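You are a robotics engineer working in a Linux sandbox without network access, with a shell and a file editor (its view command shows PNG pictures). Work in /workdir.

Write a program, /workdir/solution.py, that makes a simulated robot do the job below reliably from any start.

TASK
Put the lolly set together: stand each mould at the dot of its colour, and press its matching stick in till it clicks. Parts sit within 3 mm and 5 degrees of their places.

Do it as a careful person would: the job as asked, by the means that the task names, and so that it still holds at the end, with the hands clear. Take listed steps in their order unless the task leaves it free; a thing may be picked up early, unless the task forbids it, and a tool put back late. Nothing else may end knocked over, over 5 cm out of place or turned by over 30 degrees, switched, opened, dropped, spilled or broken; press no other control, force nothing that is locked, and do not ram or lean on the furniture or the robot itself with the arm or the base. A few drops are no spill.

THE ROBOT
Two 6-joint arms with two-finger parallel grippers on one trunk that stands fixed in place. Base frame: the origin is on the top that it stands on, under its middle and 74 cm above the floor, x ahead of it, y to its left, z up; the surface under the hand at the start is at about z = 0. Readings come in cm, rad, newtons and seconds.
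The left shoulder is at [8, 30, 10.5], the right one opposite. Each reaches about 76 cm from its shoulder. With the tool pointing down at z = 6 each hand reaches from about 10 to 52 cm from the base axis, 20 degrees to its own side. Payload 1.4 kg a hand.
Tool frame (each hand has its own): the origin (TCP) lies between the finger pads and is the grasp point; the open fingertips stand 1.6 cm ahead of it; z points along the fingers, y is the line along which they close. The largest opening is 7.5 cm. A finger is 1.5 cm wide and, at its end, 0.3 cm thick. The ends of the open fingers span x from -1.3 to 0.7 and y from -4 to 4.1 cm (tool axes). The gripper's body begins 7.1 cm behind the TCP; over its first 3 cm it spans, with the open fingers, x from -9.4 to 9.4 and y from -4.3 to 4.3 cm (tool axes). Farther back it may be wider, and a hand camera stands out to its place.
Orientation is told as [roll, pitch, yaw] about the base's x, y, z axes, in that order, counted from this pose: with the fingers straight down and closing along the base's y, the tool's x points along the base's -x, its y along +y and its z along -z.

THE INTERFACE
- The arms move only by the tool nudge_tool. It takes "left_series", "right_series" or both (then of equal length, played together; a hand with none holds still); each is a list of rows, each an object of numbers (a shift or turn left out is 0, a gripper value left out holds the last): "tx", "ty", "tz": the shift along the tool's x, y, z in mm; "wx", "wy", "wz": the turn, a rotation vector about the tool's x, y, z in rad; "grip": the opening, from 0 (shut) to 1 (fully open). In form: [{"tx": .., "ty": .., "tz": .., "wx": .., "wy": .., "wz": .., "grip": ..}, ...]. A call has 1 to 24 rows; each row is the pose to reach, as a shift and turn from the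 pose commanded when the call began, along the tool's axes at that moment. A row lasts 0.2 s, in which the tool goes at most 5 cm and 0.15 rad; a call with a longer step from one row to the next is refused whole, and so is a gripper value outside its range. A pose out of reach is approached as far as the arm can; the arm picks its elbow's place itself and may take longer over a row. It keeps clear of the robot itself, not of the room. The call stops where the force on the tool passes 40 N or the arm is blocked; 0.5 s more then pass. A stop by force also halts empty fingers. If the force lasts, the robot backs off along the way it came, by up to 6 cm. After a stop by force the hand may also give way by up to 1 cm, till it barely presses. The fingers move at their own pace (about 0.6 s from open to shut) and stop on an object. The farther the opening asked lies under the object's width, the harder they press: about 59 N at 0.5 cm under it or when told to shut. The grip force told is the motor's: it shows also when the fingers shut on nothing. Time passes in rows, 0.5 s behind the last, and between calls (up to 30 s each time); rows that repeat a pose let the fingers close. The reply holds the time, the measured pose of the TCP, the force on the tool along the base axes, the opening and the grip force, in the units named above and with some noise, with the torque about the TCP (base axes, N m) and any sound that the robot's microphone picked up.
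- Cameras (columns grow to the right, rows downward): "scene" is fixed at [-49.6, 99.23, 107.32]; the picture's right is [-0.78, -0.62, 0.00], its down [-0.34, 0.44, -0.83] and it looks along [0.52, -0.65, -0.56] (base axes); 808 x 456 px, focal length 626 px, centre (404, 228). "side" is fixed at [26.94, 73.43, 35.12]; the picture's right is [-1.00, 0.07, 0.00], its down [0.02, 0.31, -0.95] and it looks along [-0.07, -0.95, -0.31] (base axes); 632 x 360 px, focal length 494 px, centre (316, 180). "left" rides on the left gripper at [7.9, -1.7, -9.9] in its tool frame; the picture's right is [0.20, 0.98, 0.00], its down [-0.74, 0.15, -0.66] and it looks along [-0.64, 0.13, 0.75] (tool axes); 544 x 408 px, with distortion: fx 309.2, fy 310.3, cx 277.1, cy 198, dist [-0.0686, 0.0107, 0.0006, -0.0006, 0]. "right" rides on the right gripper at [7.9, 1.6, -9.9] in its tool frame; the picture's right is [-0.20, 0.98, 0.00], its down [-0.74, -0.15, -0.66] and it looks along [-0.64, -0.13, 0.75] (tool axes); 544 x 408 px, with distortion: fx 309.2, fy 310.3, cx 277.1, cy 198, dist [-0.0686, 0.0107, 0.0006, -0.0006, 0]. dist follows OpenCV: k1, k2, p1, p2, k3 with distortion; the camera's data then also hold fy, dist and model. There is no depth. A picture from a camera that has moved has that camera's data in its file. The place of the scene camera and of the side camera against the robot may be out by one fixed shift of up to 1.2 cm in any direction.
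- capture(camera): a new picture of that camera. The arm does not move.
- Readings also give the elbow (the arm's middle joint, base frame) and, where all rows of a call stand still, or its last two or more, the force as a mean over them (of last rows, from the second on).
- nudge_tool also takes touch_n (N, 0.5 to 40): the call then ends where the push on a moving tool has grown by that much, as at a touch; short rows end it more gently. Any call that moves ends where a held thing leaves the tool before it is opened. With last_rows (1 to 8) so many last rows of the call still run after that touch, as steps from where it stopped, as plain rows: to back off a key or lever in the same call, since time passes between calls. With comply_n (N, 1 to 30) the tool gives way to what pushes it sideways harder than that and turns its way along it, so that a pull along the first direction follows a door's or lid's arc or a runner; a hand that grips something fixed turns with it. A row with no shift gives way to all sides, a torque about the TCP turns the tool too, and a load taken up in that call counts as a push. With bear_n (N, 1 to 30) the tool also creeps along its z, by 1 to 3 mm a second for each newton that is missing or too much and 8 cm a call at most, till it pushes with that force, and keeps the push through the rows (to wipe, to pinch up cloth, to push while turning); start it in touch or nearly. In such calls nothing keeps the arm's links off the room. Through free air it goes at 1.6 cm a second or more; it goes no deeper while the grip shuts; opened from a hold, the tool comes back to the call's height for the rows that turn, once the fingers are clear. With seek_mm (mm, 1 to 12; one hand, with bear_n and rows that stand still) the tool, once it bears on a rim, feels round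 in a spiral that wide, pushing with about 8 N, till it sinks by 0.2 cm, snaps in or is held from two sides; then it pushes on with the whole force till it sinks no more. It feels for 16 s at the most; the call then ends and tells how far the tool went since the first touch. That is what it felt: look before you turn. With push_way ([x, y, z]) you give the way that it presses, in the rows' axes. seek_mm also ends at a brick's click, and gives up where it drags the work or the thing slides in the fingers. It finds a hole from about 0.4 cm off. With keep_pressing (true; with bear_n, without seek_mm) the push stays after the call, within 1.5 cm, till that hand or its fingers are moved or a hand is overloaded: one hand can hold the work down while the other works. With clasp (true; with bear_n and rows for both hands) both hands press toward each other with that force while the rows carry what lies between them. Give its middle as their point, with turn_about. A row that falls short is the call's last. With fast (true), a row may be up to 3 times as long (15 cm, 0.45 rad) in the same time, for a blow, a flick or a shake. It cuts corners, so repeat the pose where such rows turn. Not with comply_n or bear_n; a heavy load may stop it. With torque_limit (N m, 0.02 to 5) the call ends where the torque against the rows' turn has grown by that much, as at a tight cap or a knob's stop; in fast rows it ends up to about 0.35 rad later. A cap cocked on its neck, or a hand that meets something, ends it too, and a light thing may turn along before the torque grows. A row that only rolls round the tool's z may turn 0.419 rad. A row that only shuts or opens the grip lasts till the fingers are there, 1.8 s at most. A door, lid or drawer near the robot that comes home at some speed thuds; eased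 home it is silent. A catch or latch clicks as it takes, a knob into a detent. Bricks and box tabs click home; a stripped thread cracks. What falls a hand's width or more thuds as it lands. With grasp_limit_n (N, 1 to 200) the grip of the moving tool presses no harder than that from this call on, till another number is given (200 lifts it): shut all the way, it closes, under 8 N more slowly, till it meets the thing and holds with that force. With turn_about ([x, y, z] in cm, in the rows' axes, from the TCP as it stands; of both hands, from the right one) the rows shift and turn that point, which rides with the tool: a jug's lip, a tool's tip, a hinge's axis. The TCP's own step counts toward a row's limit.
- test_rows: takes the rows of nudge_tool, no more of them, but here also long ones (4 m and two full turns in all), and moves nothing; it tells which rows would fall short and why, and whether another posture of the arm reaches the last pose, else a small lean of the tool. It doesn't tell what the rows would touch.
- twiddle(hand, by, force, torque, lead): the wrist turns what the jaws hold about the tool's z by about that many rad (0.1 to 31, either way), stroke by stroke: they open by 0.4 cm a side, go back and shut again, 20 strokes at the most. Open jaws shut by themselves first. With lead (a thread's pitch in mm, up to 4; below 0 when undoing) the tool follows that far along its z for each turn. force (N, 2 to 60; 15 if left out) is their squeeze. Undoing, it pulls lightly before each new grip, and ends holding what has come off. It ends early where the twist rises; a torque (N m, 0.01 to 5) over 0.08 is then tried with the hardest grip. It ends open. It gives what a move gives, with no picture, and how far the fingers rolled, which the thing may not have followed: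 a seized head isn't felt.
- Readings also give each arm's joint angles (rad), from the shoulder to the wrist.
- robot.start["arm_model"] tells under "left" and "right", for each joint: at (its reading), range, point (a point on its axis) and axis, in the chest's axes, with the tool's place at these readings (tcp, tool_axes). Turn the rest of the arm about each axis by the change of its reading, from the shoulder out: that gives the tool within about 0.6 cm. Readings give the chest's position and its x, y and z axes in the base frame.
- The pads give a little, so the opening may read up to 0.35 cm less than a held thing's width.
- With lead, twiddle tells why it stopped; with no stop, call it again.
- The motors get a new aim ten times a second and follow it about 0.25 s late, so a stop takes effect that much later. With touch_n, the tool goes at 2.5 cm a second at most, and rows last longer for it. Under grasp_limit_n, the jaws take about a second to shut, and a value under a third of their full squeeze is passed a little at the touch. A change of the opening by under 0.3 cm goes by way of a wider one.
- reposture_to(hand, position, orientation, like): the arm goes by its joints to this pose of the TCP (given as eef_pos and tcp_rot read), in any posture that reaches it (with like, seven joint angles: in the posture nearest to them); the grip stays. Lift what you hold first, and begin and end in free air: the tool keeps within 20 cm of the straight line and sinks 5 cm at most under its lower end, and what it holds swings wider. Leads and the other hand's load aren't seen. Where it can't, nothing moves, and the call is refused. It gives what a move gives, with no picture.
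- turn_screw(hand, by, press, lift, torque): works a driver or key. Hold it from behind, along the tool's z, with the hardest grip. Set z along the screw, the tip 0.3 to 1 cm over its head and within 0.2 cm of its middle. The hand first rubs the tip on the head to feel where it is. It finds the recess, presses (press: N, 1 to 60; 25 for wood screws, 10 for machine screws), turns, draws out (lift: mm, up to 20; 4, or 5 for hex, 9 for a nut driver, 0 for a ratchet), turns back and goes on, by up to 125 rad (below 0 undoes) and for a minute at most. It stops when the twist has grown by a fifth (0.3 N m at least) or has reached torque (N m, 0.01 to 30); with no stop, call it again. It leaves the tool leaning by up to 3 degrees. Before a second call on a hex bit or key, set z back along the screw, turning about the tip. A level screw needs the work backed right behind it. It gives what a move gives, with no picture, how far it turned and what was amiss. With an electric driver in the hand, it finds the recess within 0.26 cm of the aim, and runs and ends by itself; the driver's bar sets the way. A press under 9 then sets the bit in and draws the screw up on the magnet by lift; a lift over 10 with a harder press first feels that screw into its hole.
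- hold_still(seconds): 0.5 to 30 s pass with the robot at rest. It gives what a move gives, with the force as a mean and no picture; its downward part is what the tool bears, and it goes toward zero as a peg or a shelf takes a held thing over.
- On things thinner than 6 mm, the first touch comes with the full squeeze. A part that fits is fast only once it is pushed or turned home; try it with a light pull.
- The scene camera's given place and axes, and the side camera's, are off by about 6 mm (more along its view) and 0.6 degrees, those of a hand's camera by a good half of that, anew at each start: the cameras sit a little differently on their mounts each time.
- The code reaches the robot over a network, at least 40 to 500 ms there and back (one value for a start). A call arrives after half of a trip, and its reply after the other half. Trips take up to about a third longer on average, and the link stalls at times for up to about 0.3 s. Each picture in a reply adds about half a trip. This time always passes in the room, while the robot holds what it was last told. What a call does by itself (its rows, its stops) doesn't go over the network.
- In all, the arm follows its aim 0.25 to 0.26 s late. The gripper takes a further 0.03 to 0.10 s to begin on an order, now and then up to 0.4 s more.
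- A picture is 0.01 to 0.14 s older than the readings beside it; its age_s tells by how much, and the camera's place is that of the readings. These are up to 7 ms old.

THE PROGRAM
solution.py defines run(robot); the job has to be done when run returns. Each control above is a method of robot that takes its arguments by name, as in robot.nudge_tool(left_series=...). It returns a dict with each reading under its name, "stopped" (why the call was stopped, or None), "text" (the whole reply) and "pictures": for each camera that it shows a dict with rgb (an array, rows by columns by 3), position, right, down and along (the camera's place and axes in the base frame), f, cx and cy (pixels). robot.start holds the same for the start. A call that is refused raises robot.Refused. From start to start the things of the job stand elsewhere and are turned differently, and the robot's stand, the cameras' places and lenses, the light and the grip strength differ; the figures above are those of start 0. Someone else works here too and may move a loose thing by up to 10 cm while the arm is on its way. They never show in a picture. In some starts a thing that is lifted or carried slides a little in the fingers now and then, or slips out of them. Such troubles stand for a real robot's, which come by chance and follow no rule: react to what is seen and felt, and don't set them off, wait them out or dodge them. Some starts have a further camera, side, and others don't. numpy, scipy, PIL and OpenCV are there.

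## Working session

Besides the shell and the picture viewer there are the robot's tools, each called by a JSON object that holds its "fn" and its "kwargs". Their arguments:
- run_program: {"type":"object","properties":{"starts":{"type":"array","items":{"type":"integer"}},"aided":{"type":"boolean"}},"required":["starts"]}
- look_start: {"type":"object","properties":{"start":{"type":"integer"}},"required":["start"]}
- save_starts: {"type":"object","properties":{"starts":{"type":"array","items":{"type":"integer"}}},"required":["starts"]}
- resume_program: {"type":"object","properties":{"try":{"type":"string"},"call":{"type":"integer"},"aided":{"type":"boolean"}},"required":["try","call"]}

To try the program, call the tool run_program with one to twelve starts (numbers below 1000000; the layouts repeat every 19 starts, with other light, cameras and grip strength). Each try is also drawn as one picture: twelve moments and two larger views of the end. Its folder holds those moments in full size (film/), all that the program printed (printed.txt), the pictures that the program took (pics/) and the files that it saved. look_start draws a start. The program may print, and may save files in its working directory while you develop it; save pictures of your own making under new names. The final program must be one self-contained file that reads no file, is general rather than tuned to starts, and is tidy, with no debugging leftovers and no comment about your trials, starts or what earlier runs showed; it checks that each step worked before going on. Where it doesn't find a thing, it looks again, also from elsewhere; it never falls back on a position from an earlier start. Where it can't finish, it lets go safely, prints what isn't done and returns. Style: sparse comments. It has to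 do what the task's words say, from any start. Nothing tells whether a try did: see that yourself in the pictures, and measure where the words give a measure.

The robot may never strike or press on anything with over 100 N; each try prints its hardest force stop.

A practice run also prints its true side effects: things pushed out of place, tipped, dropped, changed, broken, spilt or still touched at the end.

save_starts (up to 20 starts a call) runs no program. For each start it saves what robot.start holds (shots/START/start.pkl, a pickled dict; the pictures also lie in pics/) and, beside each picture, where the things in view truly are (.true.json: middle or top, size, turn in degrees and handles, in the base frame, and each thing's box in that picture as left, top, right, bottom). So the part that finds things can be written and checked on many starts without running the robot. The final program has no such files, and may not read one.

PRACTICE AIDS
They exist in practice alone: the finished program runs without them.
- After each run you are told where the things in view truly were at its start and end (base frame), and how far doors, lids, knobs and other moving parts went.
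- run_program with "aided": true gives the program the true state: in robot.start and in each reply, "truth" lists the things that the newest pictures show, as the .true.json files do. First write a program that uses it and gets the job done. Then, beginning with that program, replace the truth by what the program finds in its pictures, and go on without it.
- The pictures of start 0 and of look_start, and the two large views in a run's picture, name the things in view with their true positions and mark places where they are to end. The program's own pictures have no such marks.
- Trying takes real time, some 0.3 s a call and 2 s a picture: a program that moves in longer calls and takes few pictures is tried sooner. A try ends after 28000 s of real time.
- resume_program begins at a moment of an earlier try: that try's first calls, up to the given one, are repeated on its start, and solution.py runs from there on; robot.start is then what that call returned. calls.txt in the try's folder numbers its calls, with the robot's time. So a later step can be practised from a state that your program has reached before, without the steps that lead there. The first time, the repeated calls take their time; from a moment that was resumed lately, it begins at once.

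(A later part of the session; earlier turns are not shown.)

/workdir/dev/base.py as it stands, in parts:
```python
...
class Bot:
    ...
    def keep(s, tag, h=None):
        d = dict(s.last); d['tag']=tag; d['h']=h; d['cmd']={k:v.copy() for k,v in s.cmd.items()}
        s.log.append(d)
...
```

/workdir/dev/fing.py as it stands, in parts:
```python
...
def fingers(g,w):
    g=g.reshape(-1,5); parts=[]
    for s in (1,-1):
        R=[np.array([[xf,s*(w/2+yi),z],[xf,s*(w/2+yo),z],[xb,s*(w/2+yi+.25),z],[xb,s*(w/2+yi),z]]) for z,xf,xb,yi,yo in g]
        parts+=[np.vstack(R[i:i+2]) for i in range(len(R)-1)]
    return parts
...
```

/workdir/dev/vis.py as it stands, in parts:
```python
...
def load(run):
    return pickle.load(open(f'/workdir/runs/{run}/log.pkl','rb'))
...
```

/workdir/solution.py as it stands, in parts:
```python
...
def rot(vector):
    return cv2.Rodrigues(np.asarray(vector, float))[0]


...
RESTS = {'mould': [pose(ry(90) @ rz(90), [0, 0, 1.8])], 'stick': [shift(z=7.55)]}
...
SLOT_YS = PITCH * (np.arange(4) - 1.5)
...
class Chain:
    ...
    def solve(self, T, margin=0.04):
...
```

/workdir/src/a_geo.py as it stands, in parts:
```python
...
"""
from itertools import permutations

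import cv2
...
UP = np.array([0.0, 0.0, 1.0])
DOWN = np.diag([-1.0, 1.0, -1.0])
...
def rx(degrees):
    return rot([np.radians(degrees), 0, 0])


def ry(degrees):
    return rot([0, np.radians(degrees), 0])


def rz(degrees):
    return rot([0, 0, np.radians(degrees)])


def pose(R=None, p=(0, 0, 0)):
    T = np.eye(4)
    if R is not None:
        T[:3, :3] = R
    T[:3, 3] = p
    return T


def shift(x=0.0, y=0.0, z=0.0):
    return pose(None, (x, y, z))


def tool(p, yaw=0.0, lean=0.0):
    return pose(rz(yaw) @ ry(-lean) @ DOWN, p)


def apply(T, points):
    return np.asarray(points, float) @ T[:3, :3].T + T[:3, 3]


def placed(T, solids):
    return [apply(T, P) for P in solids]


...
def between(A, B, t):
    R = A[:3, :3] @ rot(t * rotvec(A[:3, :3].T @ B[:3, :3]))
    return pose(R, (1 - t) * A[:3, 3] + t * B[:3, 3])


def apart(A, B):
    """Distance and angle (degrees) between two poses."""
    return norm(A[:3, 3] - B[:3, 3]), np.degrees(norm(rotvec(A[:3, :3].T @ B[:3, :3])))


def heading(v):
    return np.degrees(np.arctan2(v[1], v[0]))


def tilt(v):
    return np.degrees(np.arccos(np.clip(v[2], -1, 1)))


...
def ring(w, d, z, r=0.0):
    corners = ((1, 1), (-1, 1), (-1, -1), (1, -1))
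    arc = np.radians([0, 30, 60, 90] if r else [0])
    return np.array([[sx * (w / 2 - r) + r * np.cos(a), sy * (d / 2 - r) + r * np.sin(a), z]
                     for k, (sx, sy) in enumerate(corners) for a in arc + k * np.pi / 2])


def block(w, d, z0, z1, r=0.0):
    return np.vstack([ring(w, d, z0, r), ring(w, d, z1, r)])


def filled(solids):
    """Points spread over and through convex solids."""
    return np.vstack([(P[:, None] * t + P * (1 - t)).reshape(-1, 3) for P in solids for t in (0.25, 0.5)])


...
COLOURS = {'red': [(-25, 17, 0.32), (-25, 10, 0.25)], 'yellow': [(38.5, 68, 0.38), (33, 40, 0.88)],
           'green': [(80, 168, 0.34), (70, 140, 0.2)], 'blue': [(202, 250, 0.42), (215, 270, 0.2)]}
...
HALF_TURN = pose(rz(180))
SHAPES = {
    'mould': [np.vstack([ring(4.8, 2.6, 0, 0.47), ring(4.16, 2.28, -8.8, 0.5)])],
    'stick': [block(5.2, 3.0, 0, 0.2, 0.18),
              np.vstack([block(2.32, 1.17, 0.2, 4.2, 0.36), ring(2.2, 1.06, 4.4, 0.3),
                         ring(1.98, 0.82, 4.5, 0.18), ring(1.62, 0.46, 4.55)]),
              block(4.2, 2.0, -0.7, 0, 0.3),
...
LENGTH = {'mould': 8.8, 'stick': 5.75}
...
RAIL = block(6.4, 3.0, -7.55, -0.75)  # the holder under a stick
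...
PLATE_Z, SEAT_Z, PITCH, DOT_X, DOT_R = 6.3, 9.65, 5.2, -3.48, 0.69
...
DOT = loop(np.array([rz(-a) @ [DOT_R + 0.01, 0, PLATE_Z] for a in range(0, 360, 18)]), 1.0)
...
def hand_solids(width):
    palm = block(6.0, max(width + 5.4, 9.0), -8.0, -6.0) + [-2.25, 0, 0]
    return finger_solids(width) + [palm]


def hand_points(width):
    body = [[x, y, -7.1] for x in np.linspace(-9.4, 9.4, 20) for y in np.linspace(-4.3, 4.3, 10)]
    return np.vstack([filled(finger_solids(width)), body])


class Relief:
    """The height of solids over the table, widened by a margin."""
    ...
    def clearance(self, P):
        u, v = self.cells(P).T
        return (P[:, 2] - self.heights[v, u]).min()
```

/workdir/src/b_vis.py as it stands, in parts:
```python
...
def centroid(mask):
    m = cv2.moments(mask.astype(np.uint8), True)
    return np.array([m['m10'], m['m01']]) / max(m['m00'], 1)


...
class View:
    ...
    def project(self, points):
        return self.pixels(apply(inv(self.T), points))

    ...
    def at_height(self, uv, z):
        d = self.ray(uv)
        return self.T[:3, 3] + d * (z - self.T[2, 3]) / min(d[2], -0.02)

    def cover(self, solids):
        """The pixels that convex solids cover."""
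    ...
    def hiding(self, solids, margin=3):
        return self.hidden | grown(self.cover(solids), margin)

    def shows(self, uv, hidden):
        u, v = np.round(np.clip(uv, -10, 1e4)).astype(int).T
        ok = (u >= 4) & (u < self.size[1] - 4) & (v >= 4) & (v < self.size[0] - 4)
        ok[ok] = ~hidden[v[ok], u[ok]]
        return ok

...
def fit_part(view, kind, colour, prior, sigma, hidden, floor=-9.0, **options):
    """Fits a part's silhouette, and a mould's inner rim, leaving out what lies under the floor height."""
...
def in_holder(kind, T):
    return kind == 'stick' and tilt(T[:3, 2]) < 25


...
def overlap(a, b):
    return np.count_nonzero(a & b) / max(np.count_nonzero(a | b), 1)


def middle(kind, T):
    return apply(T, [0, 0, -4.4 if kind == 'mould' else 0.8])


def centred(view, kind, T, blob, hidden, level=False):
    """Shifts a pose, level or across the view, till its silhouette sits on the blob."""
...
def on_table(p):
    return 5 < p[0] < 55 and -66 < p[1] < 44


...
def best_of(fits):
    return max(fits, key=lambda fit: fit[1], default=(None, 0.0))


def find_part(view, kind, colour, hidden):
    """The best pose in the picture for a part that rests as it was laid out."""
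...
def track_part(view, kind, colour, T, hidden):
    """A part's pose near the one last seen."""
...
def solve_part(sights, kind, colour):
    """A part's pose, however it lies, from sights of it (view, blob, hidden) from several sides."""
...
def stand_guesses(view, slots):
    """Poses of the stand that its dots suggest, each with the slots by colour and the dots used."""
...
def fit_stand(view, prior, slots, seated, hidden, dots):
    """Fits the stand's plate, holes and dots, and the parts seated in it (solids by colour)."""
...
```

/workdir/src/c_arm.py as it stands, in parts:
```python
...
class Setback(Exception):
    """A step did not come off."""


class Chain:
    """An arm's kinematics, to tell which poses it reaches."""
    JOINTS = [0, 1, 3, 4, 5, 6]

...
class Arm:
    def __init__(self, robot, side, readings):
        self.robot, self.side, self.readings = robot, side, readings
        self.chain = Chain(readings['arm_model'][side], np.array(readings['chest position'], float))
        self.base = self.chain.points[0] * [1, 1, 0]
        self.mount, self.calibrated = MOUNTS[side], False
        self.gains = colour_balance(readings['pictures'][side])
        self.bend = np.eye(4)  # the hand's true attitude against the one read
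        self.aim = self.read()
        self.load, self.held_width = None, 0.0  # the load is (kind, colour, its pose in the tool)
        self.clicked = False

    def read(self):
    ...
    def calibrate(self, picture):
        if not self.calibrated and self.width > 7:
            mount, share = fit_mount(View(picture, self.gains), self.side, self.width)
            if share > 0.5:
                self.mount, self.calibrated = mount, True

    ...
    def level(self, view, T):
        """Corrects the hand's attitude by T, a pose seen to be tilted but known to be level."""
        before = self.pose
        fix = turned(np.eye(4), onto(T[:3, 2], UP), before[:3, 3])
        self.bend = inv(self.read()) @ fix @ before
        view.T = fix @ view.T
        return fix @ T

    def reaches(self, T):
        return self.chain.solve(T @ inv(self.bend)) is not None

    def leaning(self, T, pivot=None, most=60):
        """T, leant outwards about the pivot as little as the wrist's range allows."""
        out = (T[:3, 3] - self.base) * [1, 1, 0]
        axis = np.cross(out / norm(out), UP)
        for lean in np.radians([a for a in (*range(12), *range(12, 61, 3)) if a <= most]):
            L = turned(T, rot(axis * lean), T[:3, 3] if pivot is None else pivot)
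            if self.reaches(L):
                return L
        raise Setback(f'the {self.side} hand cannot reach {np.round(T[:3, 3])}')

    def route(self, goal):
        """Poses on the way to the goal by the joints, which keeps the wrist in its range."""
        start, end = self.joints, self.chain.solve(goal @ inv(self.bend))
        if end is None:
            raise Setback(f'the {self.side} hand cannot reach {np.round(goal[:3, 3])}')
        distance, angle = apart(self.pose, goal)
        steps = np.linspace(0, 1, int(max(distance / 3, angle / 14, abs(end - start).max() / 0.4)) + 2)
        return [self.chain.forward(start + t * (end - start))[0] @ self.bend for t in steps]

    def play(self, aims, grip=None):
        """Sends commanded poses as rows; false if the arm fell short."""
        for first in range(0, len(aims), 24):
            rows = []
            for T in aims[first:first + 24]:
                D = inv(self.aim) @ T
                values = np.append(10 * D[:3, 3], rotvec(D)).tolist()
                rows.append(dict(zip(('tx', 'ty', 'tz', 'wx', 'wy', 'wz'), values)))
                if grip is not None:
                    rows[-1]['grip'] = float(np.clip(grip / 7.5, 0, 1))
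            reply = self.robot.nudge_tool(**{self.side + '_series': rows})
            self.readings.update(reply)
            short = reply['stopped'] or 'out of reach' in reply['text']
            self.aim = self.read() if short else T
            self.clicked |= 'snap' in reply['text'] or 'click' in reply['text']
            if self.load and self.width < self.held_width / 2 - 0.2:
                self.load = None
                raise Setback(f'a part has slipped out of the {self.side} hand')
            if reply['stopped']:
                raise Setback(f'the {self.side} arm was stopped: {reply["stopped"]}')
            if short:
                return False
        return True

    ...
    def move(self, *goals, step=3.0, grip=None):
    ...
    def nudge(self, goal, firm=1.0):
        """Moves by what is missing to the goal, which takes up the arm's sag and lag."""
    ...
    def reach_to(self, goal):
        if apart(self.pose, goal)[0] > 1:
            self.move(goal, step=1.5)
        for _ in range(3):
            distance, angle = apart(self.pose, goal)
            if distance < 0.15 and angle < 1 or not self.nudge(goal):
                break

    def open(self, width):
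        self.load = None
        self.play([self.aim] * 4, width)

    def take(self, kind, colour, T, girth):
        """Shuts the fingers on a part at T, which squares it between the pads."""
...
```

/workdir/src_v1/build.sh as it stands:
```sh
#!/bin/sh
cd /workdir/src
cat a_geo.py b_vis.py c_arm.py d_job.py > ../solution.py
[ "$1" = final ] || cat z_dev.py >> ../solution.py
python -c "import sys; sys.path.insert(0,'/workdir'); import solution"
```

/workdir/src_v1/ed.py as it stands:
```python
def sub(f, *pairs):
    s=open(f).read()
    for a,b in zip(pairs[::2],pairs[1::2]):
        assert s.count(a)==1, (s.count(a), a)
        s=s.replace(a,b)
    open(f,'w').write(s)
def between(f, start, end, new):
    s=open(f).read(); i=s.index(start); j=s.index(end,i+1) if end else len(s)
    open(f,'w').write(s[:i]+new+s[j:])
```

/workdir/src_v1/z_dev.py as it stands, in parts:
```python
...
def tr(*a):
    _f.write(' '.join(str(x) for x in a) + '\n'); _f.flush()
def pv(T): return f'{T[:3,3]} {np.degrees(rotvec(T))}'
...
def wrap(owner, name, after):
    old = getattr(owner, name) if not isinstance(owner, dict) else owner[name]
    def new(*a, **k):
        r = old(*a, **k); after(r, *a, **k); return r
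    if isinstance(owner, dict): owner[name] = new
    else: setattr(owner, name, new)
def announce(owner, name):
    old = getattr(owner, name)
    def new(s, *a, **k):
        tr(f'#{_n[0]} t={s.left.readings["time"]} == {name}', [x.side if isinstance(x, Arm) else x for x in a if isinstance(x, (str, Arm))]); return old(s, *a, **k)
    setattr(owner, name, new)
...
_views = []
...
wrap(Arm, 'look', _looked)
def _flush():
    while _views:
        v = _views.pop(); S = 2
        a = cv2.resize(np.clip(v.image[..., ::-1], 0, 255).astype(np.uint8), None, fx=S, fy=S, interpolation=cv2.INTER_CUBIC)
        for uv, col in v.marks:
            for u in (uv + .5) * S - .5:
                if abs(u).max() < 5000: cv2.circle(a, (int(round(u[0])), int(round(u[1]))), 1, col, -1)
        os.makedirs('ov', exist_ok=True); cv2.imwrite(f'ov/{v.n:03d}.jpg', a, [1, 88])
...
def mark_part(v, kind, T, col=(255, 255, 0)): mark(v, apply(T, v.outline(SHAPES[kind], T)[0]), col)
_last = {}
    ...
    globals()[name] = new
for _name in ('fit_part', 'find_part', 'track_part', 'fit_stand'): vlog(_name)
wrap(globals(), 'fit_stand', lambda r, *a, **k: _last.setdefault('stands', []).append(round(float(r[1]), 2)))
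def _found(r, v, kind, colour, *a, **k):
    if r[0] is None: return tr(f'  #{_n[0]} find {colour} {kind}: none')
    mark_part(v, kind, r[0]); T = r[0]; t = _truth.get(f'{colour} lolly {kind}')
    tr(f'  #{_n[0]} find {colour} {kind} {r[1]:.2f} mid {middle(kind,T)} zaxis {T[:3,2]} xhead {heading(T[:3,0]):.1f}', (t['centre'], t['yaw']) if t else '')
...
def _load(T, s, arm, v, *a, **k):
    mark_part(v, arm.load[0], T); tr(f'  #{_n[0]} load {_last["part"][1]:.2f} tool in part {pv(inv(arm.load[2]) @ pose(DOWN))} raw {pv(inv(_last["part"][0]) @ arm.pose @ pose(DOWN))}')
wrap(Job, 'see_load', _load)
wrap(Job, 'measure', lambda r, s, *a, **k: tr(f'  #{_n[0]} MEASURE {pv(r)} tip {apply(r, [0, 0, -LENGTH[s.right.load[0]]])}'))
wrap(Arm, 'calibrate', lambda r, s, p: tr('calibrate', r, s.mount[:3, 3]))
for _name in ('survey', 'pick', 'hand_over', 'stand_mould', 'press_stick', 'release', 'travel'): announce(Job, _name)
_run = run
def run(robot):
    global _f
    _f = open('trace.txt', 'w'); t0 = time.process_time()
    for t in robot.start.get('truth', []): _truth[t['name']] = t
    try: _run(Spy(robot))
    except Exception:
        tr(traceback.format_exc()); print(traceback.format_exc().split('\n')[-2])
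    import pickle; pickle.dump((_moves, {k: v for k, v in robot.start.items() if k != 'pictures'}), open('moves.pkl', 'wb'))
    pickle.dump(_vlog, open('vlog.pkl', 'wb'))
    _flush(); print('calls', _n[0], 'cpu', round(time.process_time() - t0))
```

```bash
cd /workdir/src && cat > d_job.py <<'E'
# ---------------------------------------------------------------- grips

Grip = namedtuple('Grip', 'arm tool opening girth')  # tool is the tool's pose in the part's frame

TOP_GRIP = {'mould': tool([0, 0, -0.3], 0, 10), 'stick': tool([0, 0, 2.9], 0, 15)}
SIDE_GRIP_HEIGHTS = {'mould': (-6.6, -7.6, -5.6, -4.0, -2.5, -1.2), 'stick': (-3.4, -4.4, 2.6)}


def gripped_solid(kind, grip):
    return next(P for P in SHAPES[kind][::-1] if P[:, 2].min() < grip[2, 3] < P[:, 2].max())


def girth(kind, grip):
    return np.ptp(gripped_solid(kind, grip) @ grip[:3, 1])


def from_top(grip):
    return grip[2, 2] < -0.7 and grip[2, 3] > -2


def leaves_top_free(kind, grip):
    return grip[2, 3] < (-5.0 if kind == 'mould' else -2.6) and grip[2, 0] < -0.6 and grip[2, 2] > -0.2


def grips(kind, T):
    """Ways to grip a part at T, each with a cost."""
    if tilt(T[:3, 2]) < 40:
        for flip, lean in product((np.eye(4), HALF_TURN), (0, 10, -8)):
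            yield flip @ TOP_GRIP[kind] @ pose(ry(-lean)), abs(lean) / 20
        return
    lowest = apply(T, np.vstack(SHAPES[kind]))[:, 2].min()
    for across in (T[:3, 0], -T[:3, 0], T[:3, 1], -T[:3, 1]):
        if abs(across[2]) > 0.72:
            continue
        down = across * across[2] - UP
        down /= norm(down)
        R = np.c_[np.cross(across, down), across, down]
        for rank, height in enumerate(SIDE_GRIP_HEIGHTS[kind]):
            p = apply(T, [0, 0, height])
            back = max(0.5, lowest + 2.05 - p[2])
            for lean in (15, 0, 30, 45, -15) if back < 1.3 else ():
                yield inv(T) @ pose(R @ ry(-lean), p - back * down), 0.2 * rank + abs(lean - 15) / 40 + abs(across[2])


# ---------------------------------------------------------------- the job

PARKED = {'left': tool([24, 32, 18], -20), 'right': tool([22, -34, 18], 20)}
SURVEY = {'left': [(35, 18, -80), (35, 6, -80)], 'right': [(34, -16, 0), (36, -45, -70), (36, -45, 0)]}
SEARCH_SPOTS = list(product((18, 32, 44), range(-56, 33, 14)))
MEETING_POINT = [24, -1, 17]
SPARE_SPOTS = [(19, 0), (19, 10), (19, -10)]


class Job:
    def __init__(self, robot):
        self.robot = robot
        readings = dict(robot.start)
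        self.left, self.right = self.arms = [Arm(robot, side, readings) for side in ('left', 'right')]
        self.parts = {}  # poses of loose parts, by (kind, colour)
        self.last_seen = {}
        self.rails = {}
        self.fitted = set()
        self.stand = self.slots = None
        self.setbacks = 0

    # ---- what is known

    def seat(self, colour):
        return self.stand @ shift(0, self.slots[colour], SEAT_Z)

    def solids(self, keep=lambda kind, colour: True):
        known = {**self.parts, **{key: self.seat(key[1]) for key in self.fitted}}
        return [P for key, T in known.items() if keep(*key) for P in placed(T, SHAPES[key[0]])]

    def obstacles(self, but=None):
        stand = [] if self.stand is None else [apply(self.stand, block(9.4, 23.6, 0, PLATE_Z))]
        return self.solids(lambda *key: key != but) + stand + list(self.rails.values())

    def others(self, view, kind, colour):
        """Pixels to ignore when looking for a part: the hand, and its like-coloured mate and dot."""
        solids = self.solids(lambda k, c: c == colour and k != kind)
        if self.stand is not None:
            solids.append(apply(self.stand, DOT[0] + [DOT_X, self.slots[colour], 0]))
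        return view.hiding(solids)

    def note(self, kind, colour, T):
        self.parts[kind, colour] = T
        self.last_seen[kind, colour] = middle(kind, T)
        if in_holder(kind, T) and T[2, 3] < SEAT_Z - 0.7:
            self.rails[colour] = apply(T, RAIL)

    # ---- looking

    def see_stand(self, arm, view):
        hidden, seated = view.hidden, {}
        if arm.load:
            kind, _, held = arm.load
            hidden = view.hiding(placed(arm.pose @ held, SHAPES[kind]), 4)
        for kind, colour in self.fitted:
            seated.setdefault(colour, []).extend(placed(shift(0, self.slots[colour], SEAT_Z), SHAPES[kind][:2]))
        guesses = stand_guesses(view, self.slots)
        if self.slots:
            guesses = guesses[:1] + [(self.stand, self.slots, ())]
        fits = [(*fit_stand(view, T, slots, seated, hidden, dots), slots) for T, slots, dots in guesses]
        T, share, slots = max(fits, key=lambda fit: fit[1], default=(None, 0, None))
        if share < 0.5 or tilt(T[:3, 2]) > 10:
            return False
        self.stand, self.slots = arm.level(view, T), slots
        return True

    def see_part(self, view, kind, colour, least=0.5):
        hidden, fits = self.others(view, kind, colour), []
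        if (kind, colour) in self.parts:
            fits.append(track_part(view, kind, colour, self.parts[kind, colour], hidden))
        if best_of(fits)[1] < least:
            fits, least = [find_part(view, kind, colour, hidden)], 0.7
        T, score = fits[0]
        if score >= least:
            self.note(kind, colour, T)
        return score >= least

    def see_load(self, arm, view, floor=-9.0, fresh=False):
        """Measures how the held part sits in the fingers; the last measure stays unless it has slid."""
        kind, colour, held = arm.load
        closing, loose = abs(held[1, :3]) > 0.7, 3 if fresh else 1
        sigma = np.append(np.where(closing, 0.01 * loose, 0.6), np.where(closing, 6.0, 0.15 * loose))
        before, hidden = arm.pose @ held, self.others(view, kind, colour)
        T, share = fit_part(view, kind, colour, before, sigma, hidden, floor, reaches=(20, 12, 8, 5, 3, 2))
        if share < 0.5:
            slid = [arm.pose @ pose(ry(angle), [x, 0, z]) @ held
                    for angle, x, z in product(range(-40, 41, 8), (-1, 0, 1), (-1, 0, 1))]
            seen = view.masks[colour] & ~hidden
            slid.sort(key=lambda S: -overlap(view.cover(placed(S, SHAPES[kind])) & ~hidden, seen))
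            T, share = best_of([(T, share)] + [fit_part(view, kind, colour, S, sigma, hidden, floor) for S in slid[:4]])
        if share < 0.35:
            raise Setback(f'the {colour} {kind} is not seen in the hand')
        rim = ring(4.8, 2.6, 0)
        if fresh or norm(view.project(apply(T, rim)) - view.project(apply(before, rim)), axis=1).mean() > 2:
            arm.load = kind, colour, inv(arm.pose) @ T
        return arm.pose @ arm.load[2]

    def look_at(self, arm, spot, yaw):
        """Takes a picture with the spot just over the fingers."""
        goal = tool([*spot[:2], 23 if arm.load else 18], yaw) @ shift(x=6)
        for _ in range(2):
            camera = arm.leaning(goal) @ arm.mount
            sight = camera[:3, :3] @ [0, -0.3, 1]
            seen = camera[:3, 3] + sight * (spot[2] - camera[2, 3]) / min(sight[2], -0.4)
            goal = shift(*(spot - seen)[:2]) @ goal
        self.travel(arm, arm.leaning(goal))
        return arm.look()

    def lookouts(self, arm, spot, turns):
        """Pictures of a spot from the sides that the arm reaches."""
        for turn in turns:
            try:
                yield self.look_at(arm, spot, heading(spot - arm.base) + turn + 7 * (self.setbacks % 3))
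            except OutOfReach:
                pass

    def sweep(self, first, arms):
        """Pictures of the whole table, beginning around a given spot."""
        spots = sorted((np.array([x, y, 2.0]) for x, y in SEARCH_SPOTS), key=lambda spot: norm(spot - first))
        for spot, turns in [(first * [1, 1, 0] + 2 * UP, (0, -60, 60))] + [(s, (t,)) for t in (0, -60, 60) for s in spots]:
            arm = min(arms, key=lambda arm: abs(norm(spot - arm.base) - 30) + 100 * (norm(spot - arm.base) < 20))
            for view in self.lookouts(arm, spot, turns):
                yield arm, view

    def survey(self):
        for arm in self.arms:
            arm.calibrate(self.robot.start['pictures'][arm.side])
            arm.move(arm.leaning(shift(z=18 - arm.pose[2, 3]) @ arm.pose))
        for arm, kind in zip(self.arms, SHAPES):
            for x, y, yaw in SURVEY[arm.side]:
                view = self.look_at(arm, np.array([x, y, 3.0]), yaw)
                if arm is self.right and self.stand is None:
                    self.see_stand(arm, view)
                for colour in COLOURS:
                    if (kind, colour) not in self.parts:
                        self.see_part(view, kind, colour)
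        if self.stand is None:
            self.find_stand()

    def find_stand(self):
        first = np.array([*SURVEY['right'][0][:2], 0]) if self.stand is None else self.stand[:3, 3]
        for arm, view in self.sweep(first, [self.right]):
            if self.see_stand(arm, view):
                return view
        raise Setback('the stand is not found')

    def view_slot(self, colour):
        view = self.look_at(self.right, self.seat(colour)[:3, 3] - 2 * UP, self.facing())
        if not self.see_stand(self.right, view):
            self.find_stand()
            view = self.look_at(self.right, self.seat(colour)[:3, 3] - 2 * UP, self.facing())
            self.see_stand(self.right, view)
        return view

    def facing(self):
        """The yaw that faces the row of slots from the right arm's side."""
        across = self.stand[:3, 0]
        return heading(across * np.sign(across @ (self.stand[:3, 3] - self.right.base)))

    def sights(self, arm, view, kind, colour):
        """The blobs in a picture that could be a lost part."""
        self.see_stand(arm, view)
        for mate in set(self.parts) & {(k, colour) for k in SHAPES if k != kind}:
            T, score = track_part(view, *mate, self.parts[mate], view.hidden)
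            if score > 0.5:
                self.note(*mate, T)
        hidden = self.others(view, kind, colour)
        return [(view, blob, hidden) for blob in sorted(view.blobs(colour, hidden, 150), key=lambda b: -b.sum())
                if on_table(view.at_height(centroid(blob), 3))]

    def study(self, arm, kind, colour, spot):
        """Looks at a spot from several sides for a lost part."""
        found = []
        for view in self.lookouts(arm, spot, (-50, 50, 0)):
            sights = self.sights(arm, view, kind, colour)
            found += sorted(sights, key=lambda s: norm(centroid(s[1]) - view.project(spot)) / s[1].sum() ** 0.5)[:1]
        T, score = solve_part(found, kind, colour) if len(found) > 1 else (None, 0)
        if score > 0.45 and on_table(middle(kind, T)):
            self.note(kind, colour, T)
        return (kind, colour) in self.parts

    def search(self, kind, colour):
        studied = []
        for arm, view in self.sweep(self.last_seen.get((kind, colour), np.array([30.0, 0, 0])), self.arms):
            for _, blob, _ in self.sights(arm, view, kind, colour):
                spot = view.at_height(centroid(blob), 3)
                if sum(norm(spot - other) < 5 for other in studied) < 2:
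                    studied.append(spot)
                    if self.study(arm, kind, colour, spot):
                        return
        raise Setback(f'the {colour} {kind} is not found')

    # ---- moving about

    def travel(self, arm, goal, opening=None, alone=True):
        """Goes up, across and down, clear of all known things and of the other hand."""
        other = self.left if arm is self.right else self.right
        route = arm.route(goal)
        if alone and min(norm((T - other.pose)[:2, 3]) for T in route) < 28:
            self.park(other)
        relief, points = Relief(self.obstacles(), 2.0, 3.5), arm.points()
        height = max(T[2, 3] + 1.2 - relief.clearance(apply(T, points)) for T in route)
        route = [arm.leaning(shift(z=height - T[2, 3]) @ T) if T[2, 3] < height else T for T in route]
        arm.move(*route, goal, grip=opening)

    def park(self, arm):
        goal = arm.leaning(shift(z=5 if arm.load else 0) @ PARKED[arm.side])
        if apart(arm.pose, goal)[0] > 3:
            self.travel(arm, goal, alone=False)

    def either_way(self, arm, T, grip):
        """Of a part's two like poses, the one that the arm grips with the least turn of its wrist."""
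        out = T[:3, 3] - arm.base
        return min((T, T @ HALF_TURN), key=lambda P: (P @ grip)[:3, 0] @ out)

    # ---- fetching

    def plan_grip(self, kind, colour):
        """The best grip that an arm reaches and that has room for the fingers."""
        T, options = self.parts[kind, colour], []
        floor = apply(T, np.vstack(SHAPES[kind]))[:, 2].min()
        for margin, tight in ((0.4, 0), (0, 1.5)):
            relief = Relief(self.obstacles((kind, colour)), margin, floor)
            for grip, cost in grips(kind, T):
                size, G = girth(kind, grip), T @ grip
                own = [apply(T, P) for P in SHAPES[kind] if P is not gripped_solid(kind, grip)]
                room = 9 if from_top(grip) else Relief(own, 0.2, -9).clearance(apply(G, hand_points(size)))
                for rank, spare in enumerate((2.6, 1.6, 0.8)):
                    clear = min(room, relief.clearance(apply(G, hand_points(size + spare))))
                    for arm in self.arms if clear > -0.7 else ():
                        direct = from_top(grip) if arm is self.right else leaves_top_free(kind, grip)
                        twist = 1 + G[:3, 0] @ (G[:3, 3] - arm.base) / norm(G[:3, 3] - arm.base)
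                        total = cost + tight + 0.3 * rank + 3 * max(0, 0.1 - clear) + 0.2 * twist + 2 * (not direct)
                        options.append((total, Grip(arm, grip, size + spare, size)))
        for _, grip in sorted(options, key=lambda option: option[0]):
            if grip.arm.reaches(T @ grip.tool) and grip.arm.reaches(T @ grip.tool @ shift(z=-2) @ pose(rz(5))):
                return grip
        raise Setback(f'there is no way to grip the {colour} {kind}')

    def watch(self, arm, kind, colour):
        """Looks again at the part to pick and at its neighbours; gives how far it has moved."""
        view, before = arm.look(), self.parts[kind, colour]
        if not self.see_part(view, kind, colour):
            del self.parts[kind, colour]
            raise Setback(f'the {colour} {kind} is not where it was')
        for key, T in list(self.parts.items()):
            if key != (kind, colour) and view.shows(view.project([middle(key[0], T)]), view.hidden)[0]:
                self.see_part(view, *key, least=0.7)
        return apart(before, self.parts[kind, colour])

    def grasp(self, kind, colour):
        def goal(height):
            G = self.parts[kind, colour] @ grip.tool
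            away = UP - G[:3, 1] * G[2, 1]
            return arm.leaning(shift(*(height * away / norm(away))) @ G)

        for look in range(4):
            grip = self.plan_grip(kind, colour)
            arm = grip.arm
            distance, angle = apart(arm.pose, goal(7))
            if look and distance < 2 and angle < 15:
                break
            self.travel(arm, goal(7), grip.opening)
            self.watch(arm, kind, colour)
        if abs(arm.width - grip.opening) > 0.3:
            arm.open(grip.opening)
        for height in (3.5, 0, 0):
            arm.reach_to(goal(height))
            distance, angle = self.watch(arm, kind, colour)
            if distance > 1.5 or angle > 15:
                raise Setback(f'the {colour} {kind} has moved')
            if apart(arm.pose, goal(0))[0] < 0.3:
                break
        arm.take(kind, colour, self.parts.pop((kind, colour)), grip.girth)
        return arm

    def lift(self, arm):
        kind, _, held = arm.load
        start, T = arm.pose, arm.pose @ held
        upright = from_top(inv(held))
        for rise in (2, 4, 6.5):
            way = T[:3, 2] if upright else UP
            arm.nudge(arm.leaning(shift(*(rise * way)) @ start, T[:3, 3] - 0.8 * UP))
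        self.see_load(arm, arm.look(), T[2, 3] if upright and kind == 'stick' else -9, True)

    def lay_down(self, arm):
        """Puts the load on the free table between the arms, where the left hand can take it."""
        kind, colour, held = arm.load
        relief, points, options = Relief(self.obstacles(), 3, 0), arm.points(), []
        for (rank, spot), yaw, lean in product(enumerate(SPARE_SPOTS), range(-180, 180, 15), (0, 15, 30)):
            G = tool([*spot, 0], yaw, lean)
            G[2, 3] = -apply(G, points)[:, 2].min()
            T = G @ held
            turn = abs((heading(T[:3, 2]) + 240) % 360 - 180)
            if relief.clearance(apply(G, points)) > -0.1:
                options.append((middle(kind, T)[2] + turn / 60 + 0.3 * rank, G))
        goal = next((G for _, G in sorted(options, key=lambda option: option[0]) if arm.reaches(G)), None)
        if goal is None:
            raise Setback(f'there is no room to put the {colour} {kind} down')
        self.travel(arm, arm.leaning(shift(z=4) @ goal))
        arm.reach_to(shift(z=0.1) @ goal)
        self.let_go(arm, 7.5)

    def let_go(self, arm, opening):
        kind, colour, held = arm.load
        self.note(kind, colour, arm.pose @ held)
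        arm.open(opening)
        arm.move(arm.leaning(shift(z=4.5) @ arm.pose), step=1.5)

    def meeting(self):
        """The pose of the left hand's load at which the right hand can take it from the top."""
        left, right = self.arms
        kind, colour, held = left.load
        quarter = min(range(4), key=lambda k: (rz(90 * k) @ held[2, :3])[1])
        relief = Relief(self.obstacles(), 2.0, 0)
        for tip in (55, 45, 65, 35, 75):
            T = pose(rx(tip) @ rz(90 * quarter), MEETING_POINT)
            if (T @ TOP_GRIP[kind])[:3, 0] @ [-1, 0, 1] < 0:
                T, held, quarter = T @ HALF_TURN, held @ HALF_TURN, quarter + 2
            points = np.vstack([apply(T @ inv(held), left.points()), apply(T @ TOP_GRIP[kind], hand_points(5))])
            T = shift(z=max(0, 1.5 - relief.clearance(points))) @ T
            if left.reaches(T @ inv(held)) and all(right.reaches(T @ TOP_GRIP[kind] @ shift(z=z)) for z in (0, -5)):
                left.load = kind, colour, held
                return T
        raise Setback(f'the {colour} {kind} cannot be handed over')

    def hand_over(self):
        left, right = self.arms
        self.travel(left, self.meeting() @ inv(left.load[2]))
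        T = self.see_load(left, left.look())
        kind, colour, held = left.load
        hand = placed(inv(held), hand_solids(left.width))
        self.travel(right, right.leaning(T @ TOP_GRIP[kind] @ shift(z=-9)), 4.8, alone=False)
        for back in (4.5, 0, 0):
            view = right.look()
            hidden = view.hiding(placed(T, hand))
            blobs = view.blobs(colour, view.hidden, 100)
            if back and blobs:
                blob = min(blobs, key=lambda b: norm(centroid(b) - view.project(middle(kind, T))))
                T, _ = centred(view, kind, T, blob, hidden)
            for _ in range(2):
                T, share = fit_part(view, kind, colour, T, [1, 1, 1, 6, 6, 6], view.hiding(placed(T, hand)))
            if share < 0.5:
                raise Setback(f'the {colour} {kind} is not seen for the handover')
            right.reach_to(T @ TOP_GRIP[kind] @ shift(z=-back))
        right.take(kind, colour, T, girth(kind, TOP_GRIP[kind]))
        left.open(7.5)
        left.move(left.pose @ shift(2, 0, -6))
        self.see_load(right, right.look(), fresh=True)
        self.park(left)

    def fetch(self, kind, colour):
        """Gets a part into the right hand, held from the top."""
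        for _ in range(6):
            holder = next((arm for arm in self.arms if arm.load), None)
            if holder is self.right and from_top(inv(holder.load[2])):
                return
            if holder is self.left and leaves_top_free(kind, inv(holder.load[2])):
                self.hand_over()
            elif holder:
                self.lay_down(holder)
            else:
                if (kind, colour) not in self.parts:
                    self.search(kind, colour)
                arm = self.grasp(kind, colour)
                if not self.entered(arm):
                    self.lift(arm)
        raise Setback(f'the {colour} {kind} cannot be fetched')

    # ---- fitting

    def offset(self):
        """The pose of the right hand's load in its seat's frame."""
        _, colour, held = self.right.load
        return inv(self.either_way(self.right, self.seat(colour), inv(held))) @ self.right.pose @ held

    def entered(self, arm):
        """Whether the arm holds a stick whose blade is in its mould."""
        if arm is not self.right or arm.load[0] != 'stick':
            return False
        off = self.offset()
        return norm(off[:2, 3]) < 2 and -1 < off[2, 3] < 3 and tilt(off[:3, 2]) < 25

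    def over_seat(self, height):
        """The right tool's pose that holds its load so high over the seat."""
        kind, colour, held = self.right.load
        seat = self.either_way(self.right, self.seat(colour), inv(held))
        mouth = PLATE_Z - SEAT_Z if kind == 'mould' else 0
        pivot = apply(seat, [0, 0, max(mouth, height - LENGTH[kind])])
        return self.right.leaning(seat @ shift(z=height) @ inv(held), pivot)

    def measure(self, needed=True):
        view, before = self.right.look(), self.seat(self.right.load[1])
        if not self.see_stand(self.right, view) and needed:
            raise Setback('the stand is not seen')
        if apart(before, self.seat(self.right.load[1]))[0] > 2:
            raise Setback('the stand has moved')
        self.see_load(self.right, view, self.stand[2, 3] + PLATE_Z + 0.2)
        return self.offset()

    def step_to(self, height, firm=1.0):
        self.right.nudge(self.over_seat(height), firm)
        return self.measure()

    def line_up(self, high, low, point, within, firm=1.0):
        """Creeps down between two heights till a point of the load is over its place."""
        for height in np.linspace(high, low, 6):
            off = self.step_to(height, firm)
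            if (abs(apply(off, [0, 0, point])[:2]) < within).all() and abs(heading(off[:3, 0])) < 1.5:
                break

    def approach(self, height):
        self.see_load(self.right, self.view_slot(self.right.load[1]))
        self.travel(self.right, self.over_seat(height))
        self.measure(needed=False)

    def stand_mould(self):
        self.approach(8.5)
        for _ in range(3):
            self.step_to(7.2)
            self.line_up(6.5, 6.0, -8.8, [0.13, 0.08])
            if self.step_to(4.2)[2, 3] > 5.0:
                continue
            for height in (2.5, 1.2, 0.4, -0.4):
                off = self.step_to(height)
            if off[2, 3] < 0.4:
                return self.let_go(self.right, 4.2)
        raise Setback('the mould does not go in')

    def press_stick(self):
        arm = self.right
        arm.clicked = False
        if not self.entered(arm):
            self.approach(7.7)
            self.line_up(6.9, 6.3, -5.75, [0.4, 0.3])
            for height in (4.5, 3.2, 2.0):
                self.step_to(height, 2)
            self.line_up(1.4, 0.9, -0.7, [0.12, 0.08], 2)
        for depth in (0.3, -0.3, -0.8, -1.3, -1.8, -2.3):
            if not arm.clicked:
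                self.step_to(depth, 2.5)
        arm.move(arm.pose)
        self.let_go(arm, 3.0)
        return arm.clicked

    def in_seat(self, view, kind, colour):
        seat = self.seat(colour)
        floor = seat[2, 3] - (0.05 if kind == 'stick' else SEAT_Z - PLATE_Z - 0.3)
        T, share = fit_part(view, kind, colour, seat, [0.5] * 3 + [3] * 3, view.hidden, floor)
        distance, angle = apart(seat, T)
        return share > 0.45 and distance < 0.35 and angle < 5

    def fit(self, kind, colour):
        """Brings a part to its seat, going on from wherever a setback has left it."""
        key, presses = (kind, colour), 0
        for attempt in range(8):
            try:
                if attempt % 3 == 2:
                    self.empty_hands()
                self.fetch(kind, colour)
                if kind == 'mould':
                    self.stand_mould()
                    clicked = True
                else:
                    clicked, presses = self.press_stick(), presses + 1
                if self.in_seat(self.view_slot(colour), kind, colour) and (clicked or presses > 2):
                    del self.parts[key]
                    self.fitted.add(key)
                    return
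                raise Setback(f'the {colour} {kind} is not home')
            except (Setback, self.robot.Refused) as setback:
                print('Trying again:', setback)
                self.regroup(key)
        self.empty_hands()

    def regroup(self, key):
        """Brings both hands up into free air after a setback."""
        self.setbacks += 1
        for arm in self.arms[::-1]:
            if arm.dropped_at is not None:
                self.last_seen[key], arm.dropped_at = arm.dropped_at, None
            with suppress(Setback, self.robot.Refused):
                if not arm.load:
                    arm.move(arm.leaning(arm.pose @ shift(z=-4)), step=1.5)
                for _ in range(3):
                    if arm.pose[2, 3] < (18 if arm.load else 14):
                        arm.move(arm.leaning(shift(z=3.5) @ arm.pose), step=1.5)
                if not arm.load:
                    arm.open(7.5)

    def empty_hands(self):
        for arm in self.arms:
            if arm.load:
                with suppress(Setback, self.robot.Refused):
                    self.lay_down(arm)

    def run(self):
        self.survey()
        order = sorted(COLOURS, key=lambda colour: -self.seat(colour)[1, 3])
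        for _, kind, colour in product(range(2), SHAPES, order):
            ready = kind == 'mould' or ('mould', colour) in self.fitted
            if ready and (kind, colour) not in self.fitted and not any(arm.load for arm in self.arms):
                self.fit(kind, colour)


def run(robot):
    job = Job(robot)
    try:
        job.run()
    except (Setback, robot.Refused) as setback:
        print('Stopped:', setback)
    for arm in job.arms:
        with suppress(Setback, robot.Refused):
            job.park(arm)
    undone = [f'{colour} {kind}' for kind, colour in product(SHAPES, COLOURS) if (kind, colour) not in job.fitted]
    print('Not in place: ' + ', '.join(undone) if undone else 'The lolly set is together.')
E
python - <<'E'
from ed import *
sub('a_geo.py', "from itertools import permutations\n", "from collections import namedtuple\nfrom contextlib import suppress\nfrom itertools import permutations, product\n")
sub('c_arm.py', '''    """A step did not come off."""
''', '''    """A step did not come off."""


class OutOfReach(Setback):
    pass
''',
"        raise Setback(f'the {self.side} hand cannot reach {np.round(T[:3, 3])}')", "        raise OutOfReach(f'the {self.side} hand cannot reach {np.round(T[:3, 3])}')",
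"            raise Setback(f'the {self.side} hand cannot reach {np.round(goal", "            raise OutOfReach(f'the {self.side} hand cannot reach {np.round(goal",
"        self.clicked = False\n", "        self.clicked, self.dropped_at = False, None\n",
"                self.load = None\n                raise", "                self.load, self.dropped_at = None, self.pose[:3, 3]\n                raise")
between('z_dev.py', "wrap(Arm, 'calibrate'", "_run = run", '''wrap(Arm, 'calibrate', lambda r, s, p: s.calibrated or tr('NOT CALIBRATED', s.side))
wrap(Job, 'plan_grip', lambda g, s, kind, colour: tr(f'  #{_n[0]} PLAN {g.arm.side} at {g.tool[:3,3]} z {g.tool[:3,2]} y {g.tool[:3,1]} open {g.opening:.1f}'))
def _seated(r, s, v, kind, colour):
    T, share = _last['part']; mark_part(v, kind, T); tr(f'  #{_n[0]} SEATED {r} {kind} {share:.2f} {pv(inv(s.seat(colour)) @ T)}')
wrap(Job, 'in_seat', _seated)
def _solved(r, sights, kind, colour):
    for v, _, _ in sights: mark_part(v, kind, r[0], (255, 255, 255))
    tr('  SOLVE', [v.n for v, _, _ in sights]); _found(r, sights[-1][0], kind, colour)
wrap(globals(), 'solve_part', _solved)
for _name in ('survey', 'grasp', 'hand_over', 'stand_mould', 'press_stick', 'let_go', 'fit', 'search', 'study', 'regroup', 'lay_down', 'find_stand', 'park'): announce(Job, _name)
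_print = print
def print(*a):
    tr(f'#{_n[0]} PRINT', *a); _print(f'#{_n[0]}', *a)
''')
sub('z_dev.py', "    while _views:\n", "    while len(_views) > keep:\n", "def _flush():", "def _flush(keep=3):", "v = _views.pop();", "v = _views.pop(0);", "    _flush(); print(", "    _flush(0); print(",
"pv(inv(arm.load[2]) @ pose(DOWN))} raw {pv(inv(_last[\"part\"][0]) @ arm.pose @ pose(DOWN))}", "inv(arm.load[2])[:3,3]} lean {np.degrees(np.arccos(abs(arm.load[2][2,2]))):.1f}",
"('fit_part', 'find_part', 'track_part', 'fit_stand')", "()")
E
./build.sh
```

```text
(no output)
```

```bash
cd /workdir && cat > dev/mock.py <<'E'
import sys,pickle,time; sys.path.insert(0,'/workdir')
import solution as S, numpy as np
from solution import *
S._f=sys.stdout; S.tr=lambda *a:None
class Mock:
    Refused=ValueError
    def __init__(s,n=0):
        s.start=pickle.load(open(f'/workdir/shots/{n}/start.pkl','rb')); s.job=None; s.rows=0
    def nudge_tool(s,**k):
        (name,rows),=k.items(); arm=getattr(s.job,name.split('_')[0]); last=np.eye(4); short=False
        for r in rows:
            D=pose(rot([r['wx'],r['wy'],r['wz']]),np.array([r['tx'],r['ty'],r['tz']])/10)
            d,a=apart(last,D); assert d<=5 and a<=8.6,(d,a); last=D; s.rows+=1
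            q=arm.chain.solve(arm.aim@D,-0.0); short|=q is None
        T=arm.aim@D; out={'stopped':None,'text':'out of reach' if short else ''}
        if short: print('SHORT')
        out[arm.side+'_eef_pos']=T[:3,3]; out[arm.side+'_tcp_rot']=Rotation.from_matrix(T[:3,:3]@DOWN).as_euler('xyz')
        if q is not None: out[arm.side+'_joint angles']=np.insert(q,2,0)
        if 'grip' in r: out[arm.side+'_gripper_width']=max(7.5*r['grip'],s.girth)
        return out
def make(n=0):
    m=Mock(n); j=m.job=Job(m); m.girth=0
    j.stand=pose(rz(-5),[35,-17,0]); j.slots=dict(zip(COLOURS,SLOT_YS[::-1]))
    for c,p in zip(COLOURS,[(41,9),(30,20),(31,8),(40,21)]): j.note('mould',c,shift(p[0],p[1]-4.4,0.25)@RESTS['mould'])
    for c,x in zip(COLOURS,(33.6,45.2,27.8,39.4)): j.note('stick',c,shift(x,-45,7.55))
    for a in j.arms: a.move(a.leaning(shift(z=18-a.pose[2,3])@a.pose))
    return m,j
def carry(m,j,kind,c):
    log=[]
    for _ in range(4):
        g=j.plan_grip(kind,c); T=j.parts.pop((kind,c)); G=T@g.tool; a=g.arm
        log.append(f'{a.side} z{g.tool[2,3]:.1f} lean{tilt(-G[:3,2]):.0f} open{g.opening:.1f} g{g.girth:.1f}')
        m.girth=0; j.travel(a,a.leaning(shift(z=7)@G),g.opening); a.move(G); m.girth=g.girth-.2; a.take(kind,c,T,g.girth); a.move(a.leaning(shift(z=6.5)@G))
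        if a is j.right and from_top(g.tool): return log
        if a is j.left and leaves_top_free(kind,g.tool):
            M=j.meeting(); j.travel(a,M@inv(a.load[2])); j.travel(j.right,j.right.leaning(M@TOP_GRIP[kind]@shift(z=-9)),4.8,alone=False); j.right.move(M@TOP_GRIP[kind])
            return log+[f'meet tip{tilt(M[:3,2]):.0f} z{M[2,3]:.0f}']
        j.lay_down(a); T=j.parts[kind,c]; log.append(f'laid {middle(kind,T)} head{heading(T[:3,2]):.0f} tilt{tilt(T[:3,2]):.0f}')
        R=rz(heading(T[:3,2])+90)@rx(90 if kind=='mould' else 103)@rz(0 if abs(T[2,0])<.7 else 90); p=middle(kind,T)
        j.parts[kind,c]=rest(kind,R,p)
    return log+['FAIL']
def rest(kind,R,p,floor=0):
    T=pose(R); T=shift(*(np.append(p[:2],0)-middle(kind,T)))@T
    return shift(z=floor-apply(T,np.vstack(SHAPES[kind]))[:,2].min())@T
if __name__=='__main__':
    for kind in SHAPES:
        for c in COLOURS:
            m,j=make(); t=time.time(); print(kind,c,carry(m,j,kind,c),round(time.time()-t,1),m.rows)
    rng=np.random.default_rng(int(sys.argv[1]))
    for i in range(int(sys.argv[2])):
        m,j=make(); kind=['mould','stick'][i%2]
        if kind=='stick':
            for c in COLOURS: del j.parts['mould',c]; j.fitted.add(('mould',c))
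        while 1:
            p=np.array([rng.uniform(15,48),rng.uniform(-55,28)]); yaw=rng.uniform(-180,180); roll=90*(rng.random()<.25)
            T=rest(kind,rz(yaw)@rx(90 if kind=='mould' else 103+6*roll/90)@rz(roll),p)
            if Relief(j.obstacles((kind,'red')),0.2,0).clearance(filled(placed(T,SHAPES[kind])))>-.05: break
        j.parts[kind,'red']=T
        try: r=carry(m,j,kind,'red')
        except Setback as e: r=e
        print(kind,p.round(),round(yaw),roll,r)
E
python dev/mock.py 1 30
```

```text
#0 mould red ['left z-6.6 lean15 open7.4 g4.8', 'meet tip55 z17'] 0.4 83
#0 mould yellow ['left z-6.6 lean15 open7.4 g4.8', 'meet tip55 z17'] 0.4 83
#0 mould green ['left z-6.6 lean15 open7.4 g4.8', 'meet tip55 z17'] 0.4 86
#0 mould blue ['left z-6.6 lean15 open7.4 g4.8', 'meet tip55 z17'] 0.4 85
#0 stick red ['right z2.9 lean15 open3.8 g1.2'] 0.1 28
#0 stick yellow ['right z2.9 lean15 open3.8 g1.2'] 0.1 35
#0 stick green ['right z2.9 lean15 open3.8 g1.2'] 0.1 26
#0 stick blue ['right z2.9 lean15 open3.8 g1.2'] 0.1 32
#0 mould [ 33. -53.] 91 0 ['right z-6.6 lean15 open6.4 g4.8', 'laid [20.56 -1.56  1.4 ] head-45 tilt90', 'left z-6.6 lean15 open7.4 g4.8', 'meet tip55 z17']
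#0 stick [26. 10.] -71 0 ['right z-3.5 lean15 open3.8 g1.2', 'laid [21.05 -3.54  1.43] head-60 tilt103', 'left z-3.5 lean15 open3.8 g1.2', 'meet tip55 z17']
#0 mould [ 19. -22.] -107 0 the right hand cannot reach [ 18. -23.  13.]
#0 stick [ 40. -32.] -5 0 ['right z2.3 lean0 open4.9 g2.3', 'laid [17.76  1.24  1.43] head-45 tilt103', 'left z-3.5 lean15 open3.8 g1.2', 'meet tip55 z17']
#0 mould [47.  5.] 15 0 ['left z-6.6 lean15 open7.4 g4.8', 'meet tip55 z17']
#0 stick [20. 26.] 6 90 the red stick cannot be handed over
#0 mould [ 16. -11.] -15 90 the red mould cannot be handed over
#0 stick [36. 16.] 33 0 ['left z-3.5 lean15 open3.8 g1.2', 'meet tip55 z17']
#0 mould [20. 13.] 66 0 ['left z-6.6 lean15 open7.4 g4.8', 'meet tip55 z17']
#0 stick [21. 12.] -111 90 the red stick cannot be handed over
#0 mould [ 24. -54.] 52 0 ['right z-6.6 lean15 open7.4 g4.8', 'laid [20.56 -1.56  1.4 ] head-45 tilt90', 'left z-6.6 lean15 open7.4 g4.8', 'meet tip55 z17']
#0 stick [ 43. -32.] -103 0 ['right z-4.5 lean15 open3.8 g1.2', 'laid [21.53 -4.39  1.43] head-60 tilt103', 'left z-3.5 lean15 open3.8 g1.2', 'meet tip55 z17']
#0 mould [ 45. -20.] 32 90 the red mould cannot be handed over
#0 stick [37. 21.] 118 0 ['left z-3.5 lean15 open3.8 g1.2', 'meet tip55 z17']
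#0 mould [ 37. -35.] 97 90 the red mould cannot be handed over
#0 stick [ 42. -50.] 117 90 the red stick cannot be handed over
#0 mould [ 28. -55.] -86 0 ['right z-1.2 lean45 open7.4 g4.8']
#0 stick [18. -2.] -43 0 ['left z-4.5 lean15 open3.8 g1.2', 'meet tip55 z17']
#0 mould [ 48. -35.] -88 90 ['right z-1.2 lean45 open5.2 g2.6']
#0 stick [24.  8.] 71 90 the red stick cannot be handed over
#0 mould [ 24. -29.] -67 0 ['right z-1.2 lean45 open7.4 g4.8']
#0 stick [47.  9.] 105 0 ['left z-3.5 lean15 open3.8 g1.2', 'meet tip55 z17']
#0 mould [ 18. -14.] -103 90 ['left z-6.6 lean15 open5.2 g2.6', 'laid [17.44 -1.56  2.5 ] head-135 tilt90', 'right z-1.2 lean45 open5.2 g2.6']
#0 stick [32. 10.] -74 0 ['right z-3.5 lean15 open3.8 g1.2', 'laid [21.05 -3.54  1.43] head-60 tilt103', 'left z-3.5 lean15 open3.8 g1.2', 'meet tip55 z17']
#0 mould [25. 15.] -135 0 ['right z-2.5 lean15 open7.4 g4.8', 'laid [17.66  1.34  1.4 ] head-45 tilt90', 'left z-6.6 lean15 open7.4 g4.8', 'meet tip55 z17']
#0 stick [ 21. -22.] -97 0 ['right z-3.5 lean15 open3.8 g1.2', 'laid [21.05 -3.54  1.43] head-60 tilt103', 'left z-3.5 lean15 open3.8 g1.2', 'meet tip55 z17']
#0 mould [22. 27.] 93 0 ['left z-6.6 lean15 open7.4 g4.8', 'meet tip55 z17']
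#0 stick [ 16. -14.] 170 0 ['left z-3.5 lean15 open3.8 g1.2', 'laid [16.11 -2.89  1.43] head-135 tilt103', 'left z-4.5 lean15 open3.8 g1.2', 'meet tip55 z17']
#0 mould [ 16. -30.] 180 0 ['right z-6.6 lean15 open7.4 g4.8', 'laid [20.1  -1.91  1.4 ] head-60 tilt90', 'left z-6.6 lean15 open7.4 g4.8', 'meet tip55 z17']
#0 stick [27.  8.] -170 0 ['left z-3.5 lean15 open3.8 g1.2', 'laid [16.11 -2.89  1.43] head-135 tilt103', 'left z-4.5 lean15 open3.8 g1.2', 'meet tip55 z17']
```

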